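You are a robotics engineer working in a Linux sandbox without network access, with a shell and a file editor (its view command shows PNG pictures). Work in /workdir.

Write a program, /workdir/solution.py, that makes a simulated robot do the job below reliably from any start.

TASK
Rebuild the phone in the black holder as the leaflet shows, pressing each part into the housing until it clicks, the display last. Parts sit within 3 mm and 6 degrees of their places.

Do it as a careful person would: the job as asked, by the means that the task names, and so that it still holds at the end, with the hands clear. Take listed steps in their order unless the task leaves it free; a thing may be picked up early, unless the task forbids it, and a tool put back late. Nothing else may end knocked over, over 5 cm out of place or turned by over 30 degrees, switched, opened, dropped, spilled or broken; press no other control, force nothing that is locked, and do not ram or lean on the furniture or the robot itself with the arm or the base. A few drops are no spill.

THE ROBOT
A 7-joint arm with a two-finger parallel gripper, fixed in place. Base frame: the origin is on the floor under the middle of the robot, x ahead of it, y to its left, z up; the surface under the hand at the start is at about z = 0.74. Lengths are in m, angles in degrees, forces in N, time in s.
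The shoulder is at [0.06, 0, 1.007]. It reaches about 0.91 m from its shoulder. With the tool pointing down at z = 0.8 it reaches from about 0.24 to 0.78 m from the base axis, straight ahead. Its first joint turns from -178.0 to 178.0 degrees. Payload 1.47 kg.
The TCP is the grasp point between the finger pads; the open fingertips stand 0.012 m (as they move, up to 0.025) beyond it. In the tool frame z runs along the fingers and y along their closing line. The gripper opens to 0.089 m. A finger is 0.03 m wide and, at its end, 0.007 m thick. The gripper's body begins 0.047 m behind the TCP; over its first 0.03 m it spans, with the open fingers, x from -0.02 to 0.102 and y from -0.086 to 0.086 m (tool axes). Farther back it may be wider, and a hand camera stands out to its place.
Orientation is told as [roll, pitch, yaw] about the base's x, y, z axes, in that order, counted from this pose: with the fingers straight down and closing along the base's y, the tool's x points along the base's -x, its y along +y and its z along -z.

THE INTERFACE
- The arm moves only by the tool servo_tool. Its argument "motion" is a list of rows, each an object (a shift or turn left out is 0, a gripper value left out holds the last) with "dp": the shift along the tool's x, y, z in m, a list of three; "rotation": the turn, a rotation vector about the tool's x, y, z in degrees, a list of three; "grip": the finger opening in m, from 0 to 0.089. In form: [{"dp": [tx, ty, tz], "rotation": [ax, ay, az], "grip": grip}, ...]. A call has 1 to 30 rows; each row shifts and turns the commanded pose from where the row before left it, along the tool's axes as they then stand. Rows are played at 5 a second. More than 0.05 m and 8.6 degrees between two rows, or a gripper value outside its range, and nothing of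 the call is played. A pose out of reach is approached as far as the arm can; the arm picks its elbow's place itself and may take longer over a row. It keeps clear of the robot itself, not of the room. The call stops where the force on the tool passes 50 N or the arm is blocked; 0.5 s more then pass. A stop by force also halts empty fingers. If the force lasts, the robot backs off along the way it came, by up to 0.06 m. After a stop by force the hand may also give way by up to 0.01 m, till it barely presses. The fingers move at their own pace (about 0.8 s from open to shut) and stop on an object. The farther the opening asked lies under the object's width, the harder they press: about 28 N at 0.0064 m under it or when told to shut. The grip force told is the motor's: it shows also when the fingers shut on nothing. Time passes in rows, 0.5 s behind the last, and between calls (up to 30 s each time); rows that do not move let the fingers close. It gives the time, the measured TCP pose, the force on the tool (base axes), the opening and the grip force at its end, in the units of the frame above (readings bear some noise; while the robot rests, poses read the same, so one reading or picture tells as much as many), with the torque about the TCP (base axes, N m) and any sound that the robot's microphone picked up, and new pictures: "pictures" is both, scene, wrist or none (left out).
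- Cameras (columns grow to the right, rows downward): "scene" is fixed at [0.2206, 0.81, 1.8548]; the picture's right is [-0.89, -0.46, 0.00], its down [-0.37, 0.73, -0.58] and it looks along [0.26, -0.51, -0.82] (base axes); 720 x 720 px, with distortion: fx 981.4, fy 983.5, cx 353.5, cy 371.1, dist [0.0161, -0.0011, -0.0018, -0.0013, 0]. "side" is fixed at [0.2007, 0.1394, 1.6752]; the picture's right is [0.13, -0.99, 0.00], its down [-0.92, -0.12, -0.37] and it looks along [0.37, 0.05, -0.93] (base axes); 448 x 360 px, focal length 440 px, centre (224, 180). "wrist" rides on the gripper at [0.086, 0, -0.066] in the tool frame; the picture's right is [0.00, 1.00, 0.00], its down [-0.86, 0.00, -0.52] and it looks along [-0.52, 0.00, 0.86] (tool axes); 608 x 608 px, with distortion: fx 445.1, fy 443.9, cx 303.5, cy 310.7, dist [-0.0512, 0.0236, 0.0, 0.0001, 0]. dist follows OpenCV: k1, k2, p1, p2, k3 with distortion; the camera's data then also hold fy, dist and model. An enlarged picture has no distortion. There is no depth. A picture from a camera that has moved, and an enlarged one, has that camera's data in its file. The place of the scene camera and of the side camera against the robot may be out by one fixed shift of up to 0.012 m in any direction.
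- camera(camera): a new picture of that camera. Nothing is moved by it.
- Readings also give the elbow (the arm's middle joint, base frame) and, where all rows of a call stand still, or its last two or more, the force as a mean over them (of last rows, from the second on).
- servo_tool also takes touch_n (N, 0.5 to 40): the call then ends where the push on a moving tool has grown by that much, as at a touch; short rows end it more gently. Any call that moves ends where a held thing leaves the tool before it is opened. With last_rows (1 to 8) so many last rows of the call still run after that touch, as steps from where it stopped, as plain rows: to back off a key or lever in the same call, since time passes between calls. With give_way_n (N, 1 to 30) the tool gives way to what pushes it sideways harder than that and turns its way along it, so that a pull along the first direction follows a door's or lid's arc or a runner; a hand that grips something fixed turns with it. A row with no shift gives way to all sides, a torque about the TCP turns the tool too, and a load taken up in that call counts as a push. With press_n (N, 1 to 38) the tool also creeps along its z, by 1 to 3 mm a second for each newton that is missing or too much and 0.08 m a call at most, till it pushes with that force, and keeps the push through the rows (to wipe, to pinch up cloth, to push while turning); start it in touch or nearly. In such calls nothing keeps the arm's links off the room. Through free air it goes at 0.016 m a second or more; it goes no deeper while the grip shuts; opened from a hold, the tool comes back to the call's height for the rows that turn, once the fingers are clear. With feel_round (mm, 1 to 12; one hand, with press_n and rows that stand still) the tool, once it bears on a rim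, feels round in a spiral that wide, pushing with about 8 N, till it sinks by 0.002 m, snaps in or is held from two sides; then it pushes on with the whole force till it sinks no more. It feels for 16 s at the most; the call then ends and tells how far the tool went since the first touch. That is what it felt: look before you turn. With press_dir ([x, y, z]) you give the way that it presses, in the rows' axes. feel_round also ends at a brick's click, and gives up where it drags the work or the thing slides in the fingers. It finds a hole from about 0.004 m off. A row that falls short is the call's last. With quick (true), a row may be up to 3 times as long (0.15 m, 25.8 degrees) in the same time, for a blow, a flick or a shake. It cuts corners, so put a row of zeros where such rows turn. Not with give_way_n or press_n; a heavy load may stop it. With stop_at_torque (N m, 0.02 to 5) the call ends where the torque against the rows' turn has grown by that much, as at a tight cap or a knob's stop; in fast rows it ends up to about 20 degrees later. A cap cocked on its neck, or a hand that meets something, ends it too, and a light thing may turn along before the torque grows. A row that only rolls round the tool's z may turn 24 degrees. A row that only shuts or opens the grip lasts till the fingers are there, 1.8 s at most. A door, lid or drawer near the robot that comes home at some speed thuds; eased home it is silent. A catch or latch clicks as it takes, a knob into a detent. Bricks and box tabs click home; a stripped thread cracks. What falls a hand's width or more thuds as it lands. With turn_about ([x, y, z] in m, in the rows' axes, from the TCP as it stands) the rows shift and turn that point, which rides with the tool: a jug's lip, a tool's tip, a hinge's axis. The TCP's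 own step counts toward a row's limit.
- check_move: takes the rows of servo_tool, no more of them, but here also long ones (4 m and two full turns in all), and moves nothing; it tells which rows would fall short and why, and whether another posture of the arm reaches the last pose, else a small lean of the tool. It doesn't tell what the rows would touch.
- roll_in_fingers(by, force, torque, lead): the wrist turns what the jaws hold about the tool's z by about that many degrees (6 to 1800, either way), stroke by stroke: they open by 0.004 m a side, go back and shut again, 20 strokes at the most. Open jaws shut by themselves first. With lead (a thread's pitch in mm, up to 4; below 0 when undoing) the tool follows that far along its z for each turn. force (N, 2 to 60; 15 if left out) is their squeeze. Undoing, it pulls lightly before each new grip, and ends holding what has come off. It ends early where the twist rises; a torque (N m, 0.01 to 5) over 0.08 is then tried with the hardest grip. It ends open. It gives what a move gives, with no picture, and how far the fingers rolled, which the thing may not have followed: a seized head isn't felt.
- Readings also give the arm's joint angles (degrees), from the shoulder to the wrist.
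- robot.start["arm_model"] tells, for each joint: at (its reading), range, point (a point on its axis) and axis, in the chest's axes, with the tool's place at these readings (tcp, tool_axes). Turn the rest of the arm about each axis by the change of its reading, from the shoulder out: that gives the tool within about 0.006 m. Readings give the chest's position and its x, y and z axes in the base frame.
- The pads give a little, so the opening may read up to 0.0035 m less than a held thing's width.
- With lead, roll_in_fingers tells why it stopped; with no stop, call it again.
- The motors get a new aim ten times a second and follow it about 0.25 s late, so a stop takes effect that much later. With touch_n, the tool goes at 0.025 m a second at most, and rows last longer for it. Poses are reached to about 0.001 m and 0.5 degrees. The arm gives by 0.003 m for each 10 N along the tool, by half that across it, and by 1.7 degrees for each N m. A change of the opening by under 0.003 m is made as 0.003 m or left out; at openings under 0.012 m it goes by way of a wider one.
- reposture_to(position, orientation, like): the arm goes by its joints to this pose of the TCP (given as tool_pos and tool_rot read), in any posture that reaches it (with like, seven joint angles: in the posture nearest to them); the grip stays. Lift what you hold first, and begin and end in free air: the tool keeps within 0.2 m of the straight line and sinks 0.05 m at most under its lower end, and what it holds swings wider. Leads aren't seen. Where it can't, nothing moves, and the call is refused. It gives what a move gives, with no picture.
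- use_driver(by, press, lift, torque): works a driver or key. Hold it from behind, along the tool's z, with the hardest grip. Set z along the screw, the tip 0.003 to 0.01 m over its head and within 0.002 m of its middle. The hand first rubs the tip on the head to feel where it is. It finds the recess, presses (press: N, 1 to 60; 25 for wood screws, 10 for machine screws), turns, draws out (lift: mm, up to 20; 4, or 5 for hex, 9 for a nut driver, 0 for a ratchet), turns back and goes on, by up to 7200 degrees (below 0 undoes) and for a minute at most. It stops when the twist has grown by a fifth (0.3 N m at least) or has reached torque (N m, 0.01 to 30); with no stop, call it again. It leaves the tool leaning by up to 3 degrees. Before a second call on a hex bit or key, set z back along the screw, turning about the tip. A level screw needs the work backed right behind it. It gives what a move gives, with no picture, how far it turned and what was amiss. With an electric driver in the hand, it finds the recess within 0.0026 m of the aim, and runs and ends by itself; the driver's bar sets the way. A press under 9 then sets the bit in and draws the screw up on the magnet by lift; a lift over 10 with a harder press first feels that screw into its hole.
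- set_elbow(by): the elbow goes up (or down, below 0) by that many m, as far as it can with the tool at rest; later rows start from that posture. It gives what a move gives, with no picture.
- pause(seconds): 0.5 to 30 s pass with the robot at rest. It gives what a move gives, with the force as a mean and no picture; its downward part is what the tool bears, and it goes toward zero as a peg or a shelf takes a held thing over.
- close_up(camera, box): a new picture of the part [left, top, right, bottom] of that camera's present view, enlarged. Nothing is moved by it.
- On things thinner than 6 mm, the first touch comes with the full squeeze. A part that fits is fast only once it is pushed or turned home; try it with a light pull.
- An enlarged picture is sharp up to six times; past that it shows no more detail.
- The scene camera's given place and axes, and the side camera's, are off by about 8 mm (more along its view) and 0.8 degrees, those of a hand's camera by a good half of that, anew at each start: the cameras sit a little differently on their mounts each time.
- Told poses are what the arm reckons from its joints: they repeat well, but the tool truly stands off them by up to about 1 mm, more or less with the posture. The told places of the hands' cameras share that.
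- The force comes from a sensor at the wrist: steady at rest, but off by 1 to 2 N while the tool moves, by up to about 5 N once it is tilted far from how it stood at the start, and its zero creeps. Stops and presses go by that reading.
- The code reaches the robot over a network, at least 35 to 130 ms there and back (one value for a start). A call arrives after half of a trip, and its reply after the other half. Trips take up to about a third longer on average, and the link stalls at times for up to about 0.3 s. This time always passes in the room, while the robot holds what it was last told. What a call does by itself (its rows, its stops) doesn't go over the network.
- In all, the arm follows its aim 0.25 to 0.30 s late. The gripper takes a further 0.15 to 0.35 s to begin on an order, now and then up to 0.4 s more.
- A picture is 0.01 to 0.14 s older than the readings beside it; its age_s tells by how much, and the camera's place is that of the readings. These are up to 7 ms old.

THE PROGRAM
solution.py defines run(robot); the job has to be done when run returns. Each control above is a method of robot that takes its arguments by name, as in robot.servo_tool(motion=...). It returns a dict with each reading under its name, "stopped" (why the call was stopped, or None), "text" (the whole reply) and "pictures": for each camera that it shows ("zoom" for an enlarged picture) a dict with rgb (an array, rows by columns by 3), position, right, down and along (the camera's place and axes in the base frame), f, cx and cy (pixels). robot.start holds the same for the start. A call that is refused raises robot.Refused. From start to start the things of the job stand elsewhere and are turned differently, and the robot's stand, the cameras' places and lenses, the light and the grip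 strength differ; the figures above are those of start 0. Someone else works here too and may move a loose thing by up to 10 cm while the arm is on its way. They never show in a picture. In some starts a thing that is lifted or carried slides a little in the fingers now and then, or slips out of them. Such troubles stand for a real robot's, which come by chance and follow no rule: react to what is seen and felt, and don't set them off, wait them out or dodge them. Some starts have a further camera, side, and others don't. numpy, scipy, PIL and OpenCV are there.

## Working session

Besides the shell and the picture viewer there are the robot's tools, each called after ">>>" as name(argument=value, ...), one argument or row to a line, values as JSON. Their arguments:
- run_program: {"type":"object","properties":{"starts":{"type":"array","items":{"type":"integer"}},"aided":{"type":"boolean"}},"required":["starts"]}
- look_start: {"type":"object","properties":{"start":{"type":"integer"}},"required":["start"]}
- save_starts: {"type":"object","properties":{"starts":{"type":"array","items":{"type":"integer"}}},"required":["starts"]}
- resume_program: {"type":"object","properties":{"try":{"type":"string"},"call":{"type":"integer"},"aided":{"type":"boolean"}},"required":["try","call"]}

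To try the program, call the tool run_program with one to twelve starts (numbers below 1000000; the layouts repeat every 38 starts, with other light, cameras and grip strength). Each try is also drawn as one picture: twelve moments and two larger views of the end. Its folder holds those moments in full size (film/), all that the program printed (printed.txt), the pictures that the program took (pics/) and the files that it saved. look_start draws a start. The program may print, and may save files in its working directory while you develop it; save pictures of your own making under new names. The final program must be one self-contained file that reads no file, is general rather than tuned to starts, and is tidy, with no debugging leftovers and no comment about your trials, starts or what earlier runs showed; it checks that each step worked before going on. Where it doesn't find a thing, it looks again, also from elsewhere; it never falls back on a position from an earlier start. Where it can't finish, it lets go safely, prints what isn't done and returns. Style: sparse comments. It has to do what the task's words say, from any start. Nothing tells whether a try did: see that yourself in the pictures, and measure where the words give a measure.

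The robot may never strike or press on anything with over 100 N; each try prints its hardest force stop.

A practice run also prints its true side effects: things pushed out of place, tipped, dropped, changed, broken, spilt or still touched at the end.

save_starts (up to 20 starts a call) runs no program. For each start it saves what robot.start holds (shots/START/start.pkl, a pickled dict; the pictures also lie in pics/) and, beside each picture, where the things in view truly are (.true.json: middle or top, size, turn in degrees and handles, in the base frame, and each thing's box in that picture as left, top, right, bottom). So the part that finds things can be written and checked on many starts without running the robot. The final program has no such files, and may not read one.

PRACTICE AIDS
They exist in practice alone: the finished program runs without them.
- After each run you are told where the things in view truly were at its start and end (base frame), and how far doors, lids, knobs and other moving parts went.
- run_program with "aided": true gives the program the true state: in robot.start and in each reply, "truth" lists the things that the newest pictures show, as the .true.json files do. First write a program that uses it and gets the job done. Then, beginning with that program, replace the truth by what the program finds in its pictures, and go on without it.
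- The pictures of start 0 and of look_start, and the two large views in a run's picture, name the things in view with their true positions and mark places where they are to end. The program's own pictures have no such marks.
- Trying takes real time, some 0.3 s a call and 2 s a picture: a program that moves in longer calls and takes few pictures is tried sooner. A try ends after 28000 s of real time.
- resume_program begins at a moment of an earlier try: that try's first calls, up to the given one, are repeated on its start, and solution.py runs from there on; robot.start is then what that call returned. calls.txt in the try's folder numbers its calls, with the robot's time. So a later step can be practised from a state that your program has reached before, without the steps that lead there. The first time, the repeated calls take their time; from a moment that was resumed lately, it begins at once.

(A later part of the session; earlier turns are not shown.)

View /workdir/m.png

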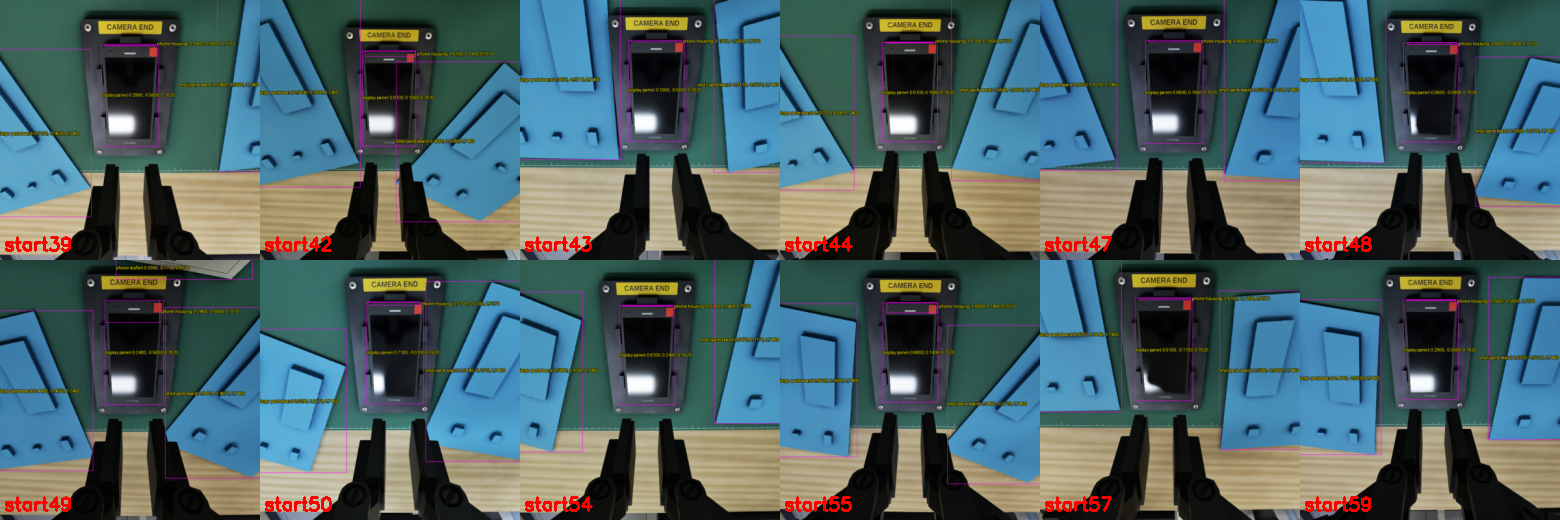

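>>> run_program(
  starts=[60,61,62,64,65,66,67,68,69,70,71,73],
  aided=false,
)

```text
start 60: the program ran to its end; ended at 819 s after 624 calls; force stops 0; side effects: none; picture: runs/047_start60/film.png
truly, at the start (base frame, m): phone housing middle [0.672, 0.204, 0.755], turned -85.0 degrees; main board middle [0.669, 0.359, 0.754], turned -85.0 degrees; flat battery middle [0.585, 0.334, 0.751], turned 96.0 degrees; main camera middle [0.73, -0.129, 0.754], turned -90.0 degrees; earpiece middle [0.66, -0.122, 0.754], turned -100.0 degrees; selfie camera middle [0.724, -0.183, 0.754], turned -101.0 degrees; loudspeaker middle [0.583, -0.034, 0.754], turned -91.0 degrees; charging module middle [0.576, -0.103, 0.754], turned -102.0 degrees; vibration motor middle [0.655, -0.177, 0.754], turned -96.0 degrees; shield can middle [0.548, 0.187, 0.753], turned -83.0 degrees; display link middle [0.545, 0.242, 0.753], turned -92.0 degrees; link cover middle [0.542, 0.297, 0.752], turned -84.0 degrees; motor bracket middle [0.539, 0.357, 0.752], turned -90.0 degrees; display panel middle [0.708, -0.044, 0.752], turned -98.0 degrees; large parts board middle [0.623, 0.276, 0.746], turned -87.0 degrees
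truly, at the end (base frame, m): phone housing middle [0.66, 0.09, 0.757], turned -90.0 degrees; main board middle [0.663, 0.073, 0.758], turned -90.0 degrees; flat battery middle [0.663, 0.102, 0.758], turned -90.0 degrees; main camera middle [0.714, 0.071, 0.758], turned -90.0 degrees; earpiece middle [0.715, 0.091, 0.758], turned -89.0 degrees; loudspeaker middle [0.609, 0.073, 0.758], turned -90.0 degrees; charging module middle [0.609, 0.094, 0.758], turned -90.0 degrees; shield can middle [0.655, 0.073, 0.76], turned -90.0 degrees; link cover middle [0.691, 0.073, 0.761], turned -90.0 degrees; motor bracket middle [0.609, 0.101, 0.76], turned -89.0 degrees; display panel middle [0.66, 0.09, 0.762], turned -90.0 degrees; large parts board middle [0.623, 0.276, 0.746], turned -87.0 degrees; small parts board middle [0.657, -0.101, 0.746], turned -96.0 degrees; phone leaflet middle [0.914, 0.018, 0.873], turned -93.0 degrees
The phone is rebuilt.

start 61: the program ran to its end; ended at 831 s after 646 calls; force stops 0; side effects: none; picture: runs/047_start61/film.png
truly, at the start (base frame, m): phone housing middle [0.621, 0.331, 0.755], turned -65.0 degrees; main board middle [0.565, 0.475, 0.754], turned -65.0 degrees; flat battery middle [0.361, 0.413, 0.744], turned 70.0 degrees; main camera middle [0.663, -0.077, 0.754], turned -106.0 degrees; earpiece middle [0.598, -0.051, 0.754], turned -116.0 degrees; selfie camera middle [0.643, -0.128, 0.754], turned -117.0 degrees; loudspeaker middle [0.549, 0.055, 0.754], turned -107.0 degrees; charging module middle [0.523, -0.01, 0.754], turned -118.0 degrees; vibration motor middle [0.578, -0.102, 0.754], turned -112.0 degrees; shield can middle [0.51, 0.273, 0.753], turned -63.0 degrees; display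 link middle [0.488, 0.323, 0.753], turned -72.0 degrees; link cover middle [0.467, 0.374, 0.752], turned -64.0 degrees; motor bracket middle [0.443, 0.429, 0.752], turned -71.0 degrees; display panel middle [0.666, 0.01, 0.752], turned -114.0 degrees; small parts board middle [0.601, -0.03, 0.746], turned -112.0 degrees; large parts board middle [0.55, 0.382, 0.746], turned -67.0 degrees
truly, at the end (base frame, m): phone housing middle [0.61, 0.19, 0.757], turned -90.0 degrees; main board middle [0.612, 0.173, 0.758], turned -90.0 degrees; flat battery middle [0.612, 0.202, 0.758], turned -90.0 degrees; main camera middle [0.663, 0.171, 0.758], turned -89.0 degrees; earpiece middle [0.665, 0.191, 0.758], turned -90.0 degrees; loudspeaker middle [0.558, 0.173, 0.758], turned -91.0 degrees; charging module middle [0.558, 0.194, 0.758], turned -91.0 degrees; shield can middle [0.604, 0.173, 0.76], turned -90.0 degrees; display link middle [0.64, 0.173, 0.759], turned -90.0 degrees; link cover middle [0.64, 0.173, 0.761], turned -91.0 degrees; motor bracket middle [0.558, 0.201, 0.76], turned -90.0 degrees; display panel middle [0.61, 0.19, 0.762], turned -90.0 degrees; large parts board middle [0.55, 0.382, 0.746], turned -67.0 degrees; phone leaflet middle [0.873, 0.222, 0.873], turned -90.0 degrees; small parts board middle [0.601, -0.03, 0.746], turned -112.0 degrees
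The phone is rebuilt.

start 62: the program ran to its end; ended at 849 s after 642 calls; force stops 0; side effects: none; picture: runs/047_start62/film.png
truly, at the start (base frame, m): phone housing middle [0.682, 0.403, 0.755], turned -59.0 degrees; main board middle [0.611, 0.541, 0.754], turned -60.0 degrees; flat battery middle [0.592, 0.473, 0.751], turned -16.0 degrees; main camera middle [0.725, 0.034, 0.754], turned -89.0 degrees; earpiece middle [0.656, 0.04, 0.754], turned -99.0 degrees; selfie camera middle [0.72, -0.021, 0.754], turned -100.0 degrees; loudspeaker middle [0.578, 0.127, 0.754], turned -90.0 degrees; charging module middle [0.572, 0.058, 0.754], turned -101.0 degrees; vibration motor middle [0.651, -0.015, 0.754], turned -95.0 degrees; shield can middle [0.577, 0.334, 0.753], turned -57.0 degrees; display link middle [0.55, 0.382, 0.753], turned -66.0 degrees; link cover middle [0.524, 0.43, 0.752], turned -58.0 degrees; motor bracket middle [0.495, 0.483, 0.752], turned -65.0 degrees; display panel middle [0.703, 0.118, 0.752], turned -97.0 degrees; large parts board middle [0.606, 0.447, 0.746], turned -61.0 degrees; small parts board middle [0.653, 0.06, 0.746], turned -95.0 degrees
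truly, at the end (base frame, m): phone housing middle [0.66, 0.24, 0.757], turned -90.0 degrees; main board middle [0.662, 0.222, 0.758], turned -90.0 degrees; flat battery middle [0.662, 0.251, 0.758], turned -90.0 degrees; main camera middle [0.713, 0.221, 0.758], turned -91.0 degrees; earpiece middle [0.715, 0.241, 0.758], turned -90.0 degrees; loudspeaker middle [0.608, 0.223, 0.758], turned -89.0 degrees; charging module middle [0.608, 0.244, 0.758], turned -90.0 degrees; shield can middle [0.654, 0.222, 0.76], turned -91.0 degrees; display link middle [0.69, 0.222, 0.759], turned -92.0 degrees; link cover middle [0.69, 0.222, 0.761], turned -91.0 degrees; motor bracket middle [0.608, 0.251, 0.76], turned -90.0 degrees; display panel middle [0.66, 0.24, 0.762], turned -90.0 degrees; small parts board middle [0.653, 0.06, 0.746], turned -95.0 degrees; large parts board middle [0.606, 0.447, 0.746], turned -61.0 degrees; phone leaflet middle [0.923, 0.192, 0.873], turned -93.0 degrees
The phone is rebuilt.

start 64: the program ran to its end; ended at 895 s after 650 calls; force stops 0; side effects: none; picture: runs/047_start64/film.png
truly, at the start (base frame, m): phone housing middle [0.35, -0.513, 0.755], turned -157.0 degrees; main board middle [0.497, -0.464, 0.754], turned -157.0 degrees; flat battery middle [0.445, -0.385, 0.751], turned 166.0 degrees; main camera middle [-0.015, -0.539, 0.754], turned 173.0 degrees; earpiece middle [0.001, -0.47, 0.754], turned 163.0 degrees; selfie camera middle [-0.069, -0.526, 0.754], turned 162.0 degrees; loudspeaker middle [0.098, -0.406, 0.754], turned 172.0 degrees; charging module middle [0.03, -0.39, 0.754], turned 161.0 degrees; vibration motor middle [-0.053, -0.458, 0.754], turned 167.0 degrees; shield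 can middle [0.297, -0.4, 0.753], turned -155.0 degrees; display link middle [0.348, -0.38, 0.753], turned -164.0 degrees; link cover middle [0.4, -0.361, 0.752], turned -156.0 degrees; motor bracket middle [0.456, -0.34, 0.752], turned -163.0 degrees; display panel middle [0.072, -0.528, 0.752], turned 165.0 degrees; large parts board middle [0.405, -0.445, 0.746], turned -159.0 degrees
truly, at the end (base frame, m): phone housing middle [0.19, -0.56, 0.757], turned -180.0 degrees; main board middle [0.173, -0.563, 0.758], turned -180.0 degrees; flat battery middle [0.202, -0.563, 0.758], turned 180.0 degrees; main camera middle [0.171, -0.614, 0.758], turned -180.0 degrees; earpiece middle [0.191, -0.615, 0.758], turned -180.0 degrees; loudspeaker middle [0.173, -0.509, 0.758], turned -180.0 degrees; charging module middle [0.194, -0.509, 0.758], turned -180.0 degrees; shield can middle [0.173, -0.555, 0.76], turned -180.0 degrees; link cover middle [0.173, -0.591, 0.761], turned -179.0 degrees; motor bracket middle [0.201, -0.509, 0.76], turned -179.0 degrees; display panel middle [0.19, -0.56, 0.762], turned 180.0 degrees; phone leaflet middle [0.208, -0.799, 0.873], turned -175.0 degrees; small parts board middle [0.021, -0.47, 0.746], turned 167.0 degrees; large parts board middle [0.405, -0.445, 0.746], turned -159.0 degrees
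The phone is rebuilt.

start 65: the program ran to its end; ended at 808 s after 628 calls; force stops 0; side effects: none; picture: runs/047_start65/film.png
truly, at the start (base frame, m): phone housing middle [0.647, 0.352, 0.755], turned -67.0 degrees; main board middle [0.596, 0.498, 0.754], turned -67.0 degrees; flat battery middle [0.586, 0.487, 0.757], turned 79.0 degrees; main camera middle [0.681, -0.008, 0.754], turned -61.0 degrees; earpiece middle [0.617, -0.036, 0.754], turned -71.0 degrees; selfie camera middle [0.703, -0.058, 0.754], turned -72.0 degrees; loudspeaker middle [0.507, 0.004, 0.754], turned -62.0 degrees; charging module middle [0.535, -0.06, 0.754], turned -73.0 degrees; vibration motor middle [0.639, -0.086, 0.754], turned -67.0 degrees; shield can middle [0.534, 0.298, 0.753], turned -65.0 degrees; display link middle [0.514, 0.349, 0.753], turned -74.0 degrees; link cover middle [0.494, 0.401, 0.752], turned -66.0 degrees; motor bracket middle [0.473, 0.457, 0.752], turned -73.0 degrees; display panel middle [0.621, 0.055, 0.752], turned -69.0 degrees; small parts board middle [0.605, -0.019, 0.746], turned -67.0 degrees
truly, at the end (base frame, m): phone housing middle [0.66, 0.19, 0.757], turned -90.0 degrees; main board middle [0.662, 0.172, 0.758], turned -90.0 degrees; flat battery middle [0.662, 0.201, 0.758], turned -90.0 degrees; main camera middle [0.713, 0.17, 0.758], turned -90.0 degrees; earpiece middle [0.715, 0.191, 0.758], turned -90.0 degrees; loudspeaker middle [0.608, 0.173, 0.758], turned -90.0 degrees; charging module middle [0.608, 0.194, 0.758], turned -91.0 degrees; shield can middle [0.654, 0.173, 0.76], turned -90.0 degrees; display link middle [0.69, 0.172, 0.759], turned -90.0 degrees; link cover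 middle [0.69, 0.172, 0.761], turned -90.0 degrees; motor bracket middle [0.608, 0.201, 0.76], turned -90.0 degrees; display panel middle [0.66, 0.19, 0.762], turned -90.0 degrees; phone leaflet middle [0.912, 0.157, 0.873], turned -86.0 degrees; small parts board middle [0.605, -0.019, 0.746], turned -67.0 degrees; large parts board middle [0.578, 0.406, 0.746], turned -69.0 degrees
The phone is rebuilt.

start 66: the program ran to its end; ended at 1583 s after 1004 calls; force stops 0; side effects: none; picture: runs/047_start66/film.png
truly, at the start (base frame, m): phone housing middle [0.712, 0.338, 0.755], turned -58.0 degrees; main board middle [0.64, 0.475, 0.754], turned -58.0 degrees; flat battery middle [0.626, 0.501, 0.751], turned 110.0 degrees; main camera middle [0.718, -0.121, 0.754], turned -91.0 degrees; earpiece middle [0.648, -0.112, 0.754], turned -101.0 degrees; selfie camera middle [0.71, -0.176, 0.754], turned -102.0 degrees; loudspeaker middle [0.574, -0.022, 0.754], turned -92.0 degrees; charging module middle [0.565, -0.092, 0.754], turned -103.0 degrees; vibration motor middle [0.641, -0.167, 0.754], turned -97.0 degrees; shield can middle [0.608, 0.267, 0.753], turned -56.0 degrees; display link middle [0.581, 0.315, 0.753], turned -65.0 degrees; link cover middle [0.554, 0.363, 0.752], turned -57.0 degrees; motor bracket middle [0.524, 0.415, 0.752], turned -64.0 degrees; display panel middle [0.698, -0.036, 0.752], turned -99.0 degrees
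truly, at the end (base frame, m): phone housing middle [0.66, 0.141, 0.757], turned -90.0 degrees; main board middle [0.663, 0.123, 0.758], turned -90.0 degrees; flat battery middle [0.663, 0.152, 0.758], turned -90.0 degrees; main camera middle [0.714, 0.121, 0.758], turned -90.0 degrees; earpiece middle [0.715, 0.142, 0.758], turned -90.0 degrees; selfie camera middle [0.715, 0.161, 0.758], turned -90.0 degrees; loudspeaker middle [0.609, 0.124, 0.758], turned -91.0 degrees; charging module middle [0.609, 0.145, 0.758], turned -89.0 degrees; shield can middle [0.655, 0.123, 0.76], turned -91.0 degrees; display link middle [0.691, 0.123, 0.759], turned -91.0 degrees; link cover middle [0.533, 0.137, 0.74], turned -148.0 degrees; motor bracket middle [0.609, 0.152, 0.76], turned -89.0 degrees; display panel middle [0.698, -0.036, 0.752], turned -99.0 degrees; small parts board middle [0.646, -0.092, 0.746], turned -97.0 degrees; large parts board middle [0.636, 0.381, 0.746], turned -60.0 degrees; phone leaflet middle [0.924, 0.148, 0.873], turned -90.0 degrees
Trying again: the main board slipped out.
Trying again: the link cover slipped out.
Trying again: the link cover slipped out.
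Trying again: the link cover had to be pushed into the open.
Trying again: the link cover slipped out.
Trying again: the link cover had to be pushed into the open.
Trying again: the link cover slipped out.
Trying again: the link cover had to be pushed into the open.
Trying again: the link cover is not where it was seen.
Trying again: the link cover slipped out.
Trying again: the link cover had to be pushed into the open.
Trying again: the link cover slipped out.
Trying again: the link cover had to be pushed into the open.
Trying again: the link cover slipped out.
Trying again: the link cover had to be pushed into the open.
Trying again: the link cover slipped out.
Trying again: the link cover had to be pushed into the open.
Trying again: the link cover slipped out.
Trying again: the link cover had to be pushed into the open.
Trying again: the link cover slipped out.
Stopped: a step kept failing.
The link cover is not fitted.
The display is not fitted.

start 67: the program ran to its end; ended at 814 s after 619 calls; force stops 0; side effects: none; picture: runs/047_start67/film.png
truly, at the start (base frame, m): phone housing middle [0.69, 0.28, 0.755], turned -63.0 degrees; main board middle [0.628, 0.423, 0.754], turned -63.0 degrees; flat battery middle [0.638, 0.01, 0.757], turned 180.0 degrees; main camera middle [0.708, -0.129, 0.754], turned -92.0 degrees; earpiece middle [0.639, -0.119, 0.754], turned -102.0 degrees; selfie camera middle [0.7, -0.183, 0.754], turned -103.0 degrees; loudspeaker middle [0.566, -0.028, 0.754], turned -93.0 degrees; charging module middle [0.556, -0.097, 0.754], turned -104.0 degrees; vibration motor middle [0.631, -0.174, 0.754], turned -98.0 degrees; shield can middle [0.581, 0.218, 0.753], turned -61.0 degrees; display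 link middle [0.558, 0.268, 0.753], turned -70.0 degrees; link cover middle [0.534, 0.317, 0.752], turned -62.0 degrees; motor bracket middle [0.509, 0.372, 0.752], turned -69.0 degrees; display panel middle [0.69, -0.044, 0.752], turned -100.0 degrees; large parts board middle [0.617, 0.329, 0.746], turned -65.0 degrees; phone clip middle [0.566, 0.538, 0.788], turned -90.0 degrees
truly, at the end (base frame, m): phone housing middle [0.66, 0.091, 0.757], turned -90.0 degrees; main board middle [0.662, 0.073, 0.758], turned -90.0 degrees; flat battery middle [0.662, 0.102, 0.758], turned -90.0 degrees; main camera middle [0.713, 0.071, 0.758], turned -90.0 degrees; earpiece middle [0.715, 0.092, 0.758], turned -89.0 degrees; loudspeaker middle [0.608, 0.074, 0.758], turned -89.0 degrees; charging module middle [0.608, 0.095, 0.758], turned -90.0 degrees; shield can middle [0.654, 0.073, 0.76], turned -90.0 degrees; link cover middle [0.69, 0.073, 0.761], turned -90.0 degrees; motor bracket middle [0.608, 0.102, 0.76], turned -90.0 degrees; display panel middle [0.66, 0.091, 0.762], turned -90.0 degrees; small parts board middle [0.637, -0.099, 0.746], turned -98.0 degrees; phone leaflet middle [0.902, 0.061, 0.873], turned -90.0 degrees; large parts board middle [0.617, 0.329, 0.746], turned -65.0 degrees
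The phone is rebuilt.

start 68: the program ran to its end; ended at 870 s after 647 calls; force stops 0; side effects: none; picture: runs/047_start68/film.png
truly, at the start (base frame, m): phone housing middle [0.668, 0.29, 0.755], turned -103.0 degrees; main board middle [0.712, 0.439, 0.754], turned -103.0 degrees; flat battery middle [0.611, 0.425, 0.752], turned 118.0 degrees; main camera middle [0.667, -0.115, 0.754], turned -101.0 degrees; earpiece middle [0.6, -0.095, 0.754], turned -111.0 degrees; selfie camera middle [0.651, -0.168, 0.754], turned -112.0 degrees; loudspeaker middle [0.542, 0.007, 0.754], turned -102.0 degrees; charging module middle [0.522, -0.06, 0.754], turned -113.0 degrees; vibration motor middle [0.584, -0.147, 0.754], turned -107.0 degrees; shield can middle [0.545, 0.312, 0.753], turned -101.0 degrees; display link middle [0.559, 0.365, 0.753], turned -110.0 degrees; link cover middle [0.572, 0.418, 0.752], turned -101.0 degrees; motor bracket middle [0.588, 0.476, 0.752], turned -109.0 degrees; display panel middle [0.662, -0.028, 0.752], turned -109.0 degrees; large parts board middle [0.644, 0.374, 0.746], turned -105.0 degrees; phone clip middle [0.566, 0.588, 0.788], turned -90.0 degrees
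truly, at the end (base frame, m): phone housing middle [0.66, 0.14, 0.757], turned -90.0 degrees; main board middle [0.662, 0.122, 0.758], turned -90.0 degrees; flat battery middle [0.662, 0.151, 0.758], turned -90.0 degrees; main camera middle [0.713, 0.121, 0.758], turned -92.0 degrees; earpiece middle [0.715, 0.141, 0.758], turned -91.0 degrees; loudspeaker middle [0.608, 0.123, 0.758], turned -90.0 degrees; charging module middle [0.608, 0.144, 0.758], turned -90.0 degrees; shield can middle [0.654, 0.122, 0.76], turned -90.0 degrees; motor bracket middle [0.608, 0.151, 0.76], turned -90.0 degrees; display panel middle [0.66, 0.14, 0.762], turned -90.0 degrees; phone leaflet middle [0.909, 0.131, 0.873], turned -91.0 degrees; small parts board middle [0.601, -0.074, 0.746], turned -107.0 degrees; large parts board middle [0.644, 0.374, 0.746], turned -105.0 degrees
The phone is rebuilt.

start 69: the program ran to its end; ended at 836 s after 588 calls; force stops 0; side effects: none; picture: runs/047_start69/film.png
truly, at the start (base frame, m): phone housing middle [0.643, 0.179, 0.755], turned -96.0 degrees; main board middle [0.669, 0.332, 0.754], turned -96.0 degrees; flat battery middle [0.641, 0.393, 0.745], turned 92.0 degrees; main camera middle [0.662, -0.214, 0.754], turned -87.0 degrees; earpiece middle [0.592, -0.211, 0.754], turned -97.0 degrees; selfie camera middle [0.659, -0.269, 0.754], turned -98.0 degrees; loudspeaker middle [0.511, -0.126, 0.754], turned -88.0 degrees; charging module middle [0.508, -0.196, 0.754], turned -99.0 degrees; vibration motor middle [0.589, -0.266, 0.754], turned -93.0 degrees; shield can middle [0.517, 0.187, 0.753], turned -94.0 degrees; display link middle [0.525, 0.241, 0.753], turned -103.0 degrees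; link cover middle [0.532, 0.296, 0.752], turned -95.0 degrees; motor bracket middle [0.541, 0.355, 0.752], turned -102.0 degrees; display panel middle [0.636, -0.131, 0.752], turned -95.0 degrees; small parts board middle [0.588, -0.19, 0.746], turned -93.0 degrees; large parts board middle [0.608, 0.26, 0.746], turned -98.0 degrees
truly, at the end (base frame, m): phone housing middle [0.66, 0.04, 0.757], turned -90.0 degrees; main board middle [0.662, 0.022, 0.758], turned -90.0 degrees; flat battery middle [0.662, 0.051, 0.758], turned -90.0 degrees; main camera middle [0.713, 0.02, 0.758], turned -89.0 degrees; earpiece middle [0.715, 0.041, 0.758], turned -90.0 degrees; loudspeaker middle [0.608, 0.023, 0.758], turned -90.0 degrees; charging module middle [0.608, 0.044, 0.758], turned -90.0 degrees; shield can middle [0.654, 0.022, 0.76], turned -90.0 degrees; link cover middle [0.69, 0.022, 0.761], turned -90.0 degrees; motor bracket middle [0.608, 0.051, 0.76], turned -90.0 degrees; display panel middle [0.66, 0.04, 0.762], turned -90.0 degrees; phone leaflet middle [0.876, 0.025, 0.873], turned -88.0 degrees; large parts board middle [0.608, 0.26, 0.746], turned -98.0 degrees; small parts board middle [0.588, -0.19, 0.746], turned -93.0 degrees
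The phone is rebuilt.

start 70: the program ran to its end; ended at 792 s after 605 calls; force stops 0; side effects: none; picture: runs/047_start70/film.png
truly, at the start (base frame, m): phone housing middle [0.336, -0.584, 0.755], turned -155.0 degrees; main board middle [0.481, -0.529, 0.754], turned -155.0 degrees; flat battery middle [0.348, -0.388, 0.746], turned 0.0 degrees; main camera middle [-0.013, -0.557, 0.754], turned -174.0 degrees; earpiece middle [-0.013, -0.487, 0.754], turned 176.0 degrees; selfie camera middle [-0.068, -0.557, 0.754], turned 175.0 degrees; loudspeaker middle [0.067, -0.402, 0.754], turned -175.0 degrees; charging module middle [-0.003, -0.402, 0.754], turned 174.0 degrees; vibration motor middle [-0.068, -0.487, 0.754], turned 180.0 degrees; shield can middle [0.278, -0.473, 0.753], turned -153.0 degrees; display link middle [0.329, -0.452, 0.753], turned -163.0 degrees; link cover middle [0.38, -0.431, 0.752], turned -154.0 degrees; motor bracket middle [0.436, -0.408, 0.752], turned -162.0 degrees; display panel middle [0.069, -0.527, 0.752], turned 178.0 degrees; large parts board middle [0.388, -0.514, 0.746], turned -157.0 degrees; small parts board middle [0.007, -0.482, 0.746], turned 180.0 degrees
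truly, at the end (base frame, m): phone housing middle [0.19, -0.56, 0.757], turned 180.0 degrees; main board middle [0.172, -0.562, 0.758], turned 180.0 degrees; main camera middle [0.17, -0.613, 0.758], turned 180.0 degrees; earpiece middle [0.191, -0.615, 0.758], turned 180.0 degrees; loudspeaker middle [0.173, -0.508, 0.758], turned -179.0 degrees; charging module middle [0.194, -0.508, 0.758], turned 178.0 degrees; shield can middle [0.172, -0.554, 0.76], turned 180.0 degrees; link cover middle [0.172, -0.59, 0.761], turned -180.0 degrees; motor bracket middle [0.201, -0.508, 0.76], turned -180.0 degrees; display panel middle [0.19, -0.56, 0.762], turned -180.0 degrees; small parts board middle [0.007, -0.482, 0.746], turned 180.0 degrees; phone leaflet middle [0.238, -0.806, 0.873], turned -177.0 degrees; large parts board middle [0.388, -0.514, 0.746], turned -157.0 degrees
The phone is rebuilt.

start 71: the program ran to its end; ended at 896 s after 659 calls; force stops 0; side effects: none; picture: runs/047_start71/film.png
truly, at the start (base frame, m): phone housing middle [0.63, 0.393, 0.755], turned -101.0 degrees; main board middle [0.671, 0.542, 0.754], turned -101.0 degrees; flat battery middle [0.513, 0.524, 0.753], turned 14.0 degrees; main camera middle [0.657, 0.029, 0.754], turned -98.0 degrees; earpiece middle [0.59, 0.046, 0.754], turned -108.0 degrees; selfie camera middle [0.644, -0.025, 0.754], turned -109.0 degrees; loudspeaker middle [0.527, 0.144, 0.754], turned -99.0 degrees; charging module middle [0.51, 0.076, 0.754], turned -110.0 degrees; vibration motor middle [0.576, -0.007, 0.754], turned -104.0 degrees; shield can middle [0.506, 0.412, 0.753], turned -99.0 degrees; display link middle [0.519, 0.465, 0.753], turned -108.0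 degrees; link cover middle [0.531, 0.519, 0.755], turned -100.0 degrees; motor bracket middle [0.546, 0.577, 0.752], turned -107.0 degrees; display panel middle [0.648, 0.116, 0.752], turned -106.0 degrees; small parts board middle [0.59, 0.067, 0.746], turned -104.0 degrees; large parts board middle [0.604, 0.476, 0.746], turned -103.0 degrees
truly, at the end (base frame, m): phone housing middle [0.66, 0.24, 0.757], turned -90.0 degrees; main board middle [0.662, 0.223, 0.758], turned -90.0 degrees; flat battery middle [0.662, 0.252, 0.758], turned -90.0 degrees; main camera middle [0.713, 0.221, 0.758], turned -90.0 degrees; earpiece middle [0.715, 0.241, 0.758], turned -90.0 degrees; loudspeaker middle [0.608, 0.223, 0.758], turned -90.0 degrees; shield can middle [0.654, 0.223, 0.76], turned -89.0 degrees; link cover middle [0.69, 0.223, 0.761], turned -90.0 degrees; motor bracket middle [0.608, 0.251, 0.76], turned -90.0 degrees; display panel middle [0.66, 0.24, 0.762], turned -90.0 degrees; small parts board middle [0.59, 0.067, 0.746], turned -104.0 degrees; phone leaflet middle [0.922, 0.336, 0.873], turned -86.0 degrees; large parts board middle [0.604, 0.476, 0.746], turned -103.0 degrees
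The phone is rebuilt.

start 73: the program ran to its end; ended at 803 s after 625 calls; force stops 0; side effects: none; picture: runs/047_start73/film.png
truly, at the start (base frame, m): phone housing middle [0.645, 0.291, 0.755], turned -89.0 degrees; main board middle [0.651, 0.446, 0.754], turned -89.0 degrees; flat battery middle [0.503, 0.201, 0.742], turned 78.0 degrees; main camera middle [0.664, -0.012, 0.754], turned -86.0 degrees; earpiece middle [0.594, -0.01, 0.754], turned -96.0 degrees; selfie camera middle [0.662, -0.067, 0.754], turned -97.0 degrees; loudspeaker middle [0.511, 0.073, 0.754], turned -87.0 degrees; charging module middle [0.509, 0.003, 0.754], turned -98.0 degrees; vibration motor middle [0.592, -0.065, 0.754], turned -92.0 degrees; shield can middle [0.52, 0.282, 0.753], turned -87.0 degrees; display link middle [0.52, 0.337, 0.753], turned -96.0 degrees; link cover middle [0.521, 0.392, 0.752], turned -88.0 degrees; motor bracket middle [0.521, 0.452, 0.752], turned -95.0 degrees; display panel middle [0.636, 0.071, 0.752], turned -94.0 degrees; small parts board middle [0.59, 0.011, 0.746], turned -92.0 degrees; green wide plug middle [0.482, -0.363, 0.744], turned -90.0 degrees
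truly, at the end (base frame, m): phone housing middle [0.66, 0.19, 0.757], turned -90.0 degrees; main board middle [0.662, 0.173, 0.758], turned -90.0 degrees; flat battery middle [0.662, 0.202, 0.758], turned -90.0 degrees; main camera middle [0.713, 0.171, 0.758], turned -90.0 degrees; earpiece middle [0.715, 0.191, 0.758], turned -90.0 degrees; loudspeaker middle [0.608, 0.173, 0.758], turned -90.0 degrees; charging module middle [0.608, 0.194, 0.758], turned -89.0 degrees; shield can middle [0.654, 0.173, 0.76], turned -90.0 degrees; link cover middle [0.69, 0.172, 0.761], turned -91.0 degrees; motor bracket middle [0.608, 0.201, 0.76], turned -90.0 degrees; display panel middle [0.66, 0.19, 0.762], turned -90.0 degrees; large parts board middle [0.6, 0.367, 0.746], turned -91.0 degrees; small parts board middle [0.59, 0.011, 0.746], turned -92.0 degrees; phone leaflet middle [0.898, 0.072, 0.873], turned -95.0 degrees
The phone is rebuilt.
```

```bash
cd /workdir && cmp solution.py final_v5.py && wc -l src/*.py && ls runs/047_start66 && cat runs/047_start66/printed.txt | tail -40 && wc -l runs/047_start66/calls.txt && ls runs/047_start66/pics | wc -l
```

```text
   86 src/a_geom.py
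  151 src/b_parts.py
  252 src/c_view.py
  184 src/d_hand.py
  411 src/e_bench.py
  562 src/f_job.py
 1646 total
calls.txt
film
film.png
pics
printed.txt
solution.py
Trying again: the main board slipped out.
Trying again: the link cover slipped out.
Trying again: the link cover slipped out.
Trying again: the link cover had to be pushed into the open.
Trying again: the link cover slipped out.
Trying again: the link cover had to be pushed into the open.
Trying again: the link cover slipped out.
Trying again: the link cover had to be pushed into the open.
Trying again: the link cover is not where it was seen.
Trying again: the link cover slipped out.
Trying again: the link cover had to be pushed into the open.
Trying again: the link cover slipped out.
Trying again: the link cover had to be pushed into the open.
Trying again: the link cover slipped out.
Trying again: the link cover had to be pushed into the open.
Trying again: the link cover slipped out.
Trying again: the link cover had to be pushed into the open.
Trying again: the link cover slipped out.
Trying again: the link cover had to be pushed into the open.
Trying again: the link cover slipped out.
Stopped: a step kept failing.
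The link cover is not fitted.
The display is not fitted.
1004 runs/047_start66/calls.txt
358
```

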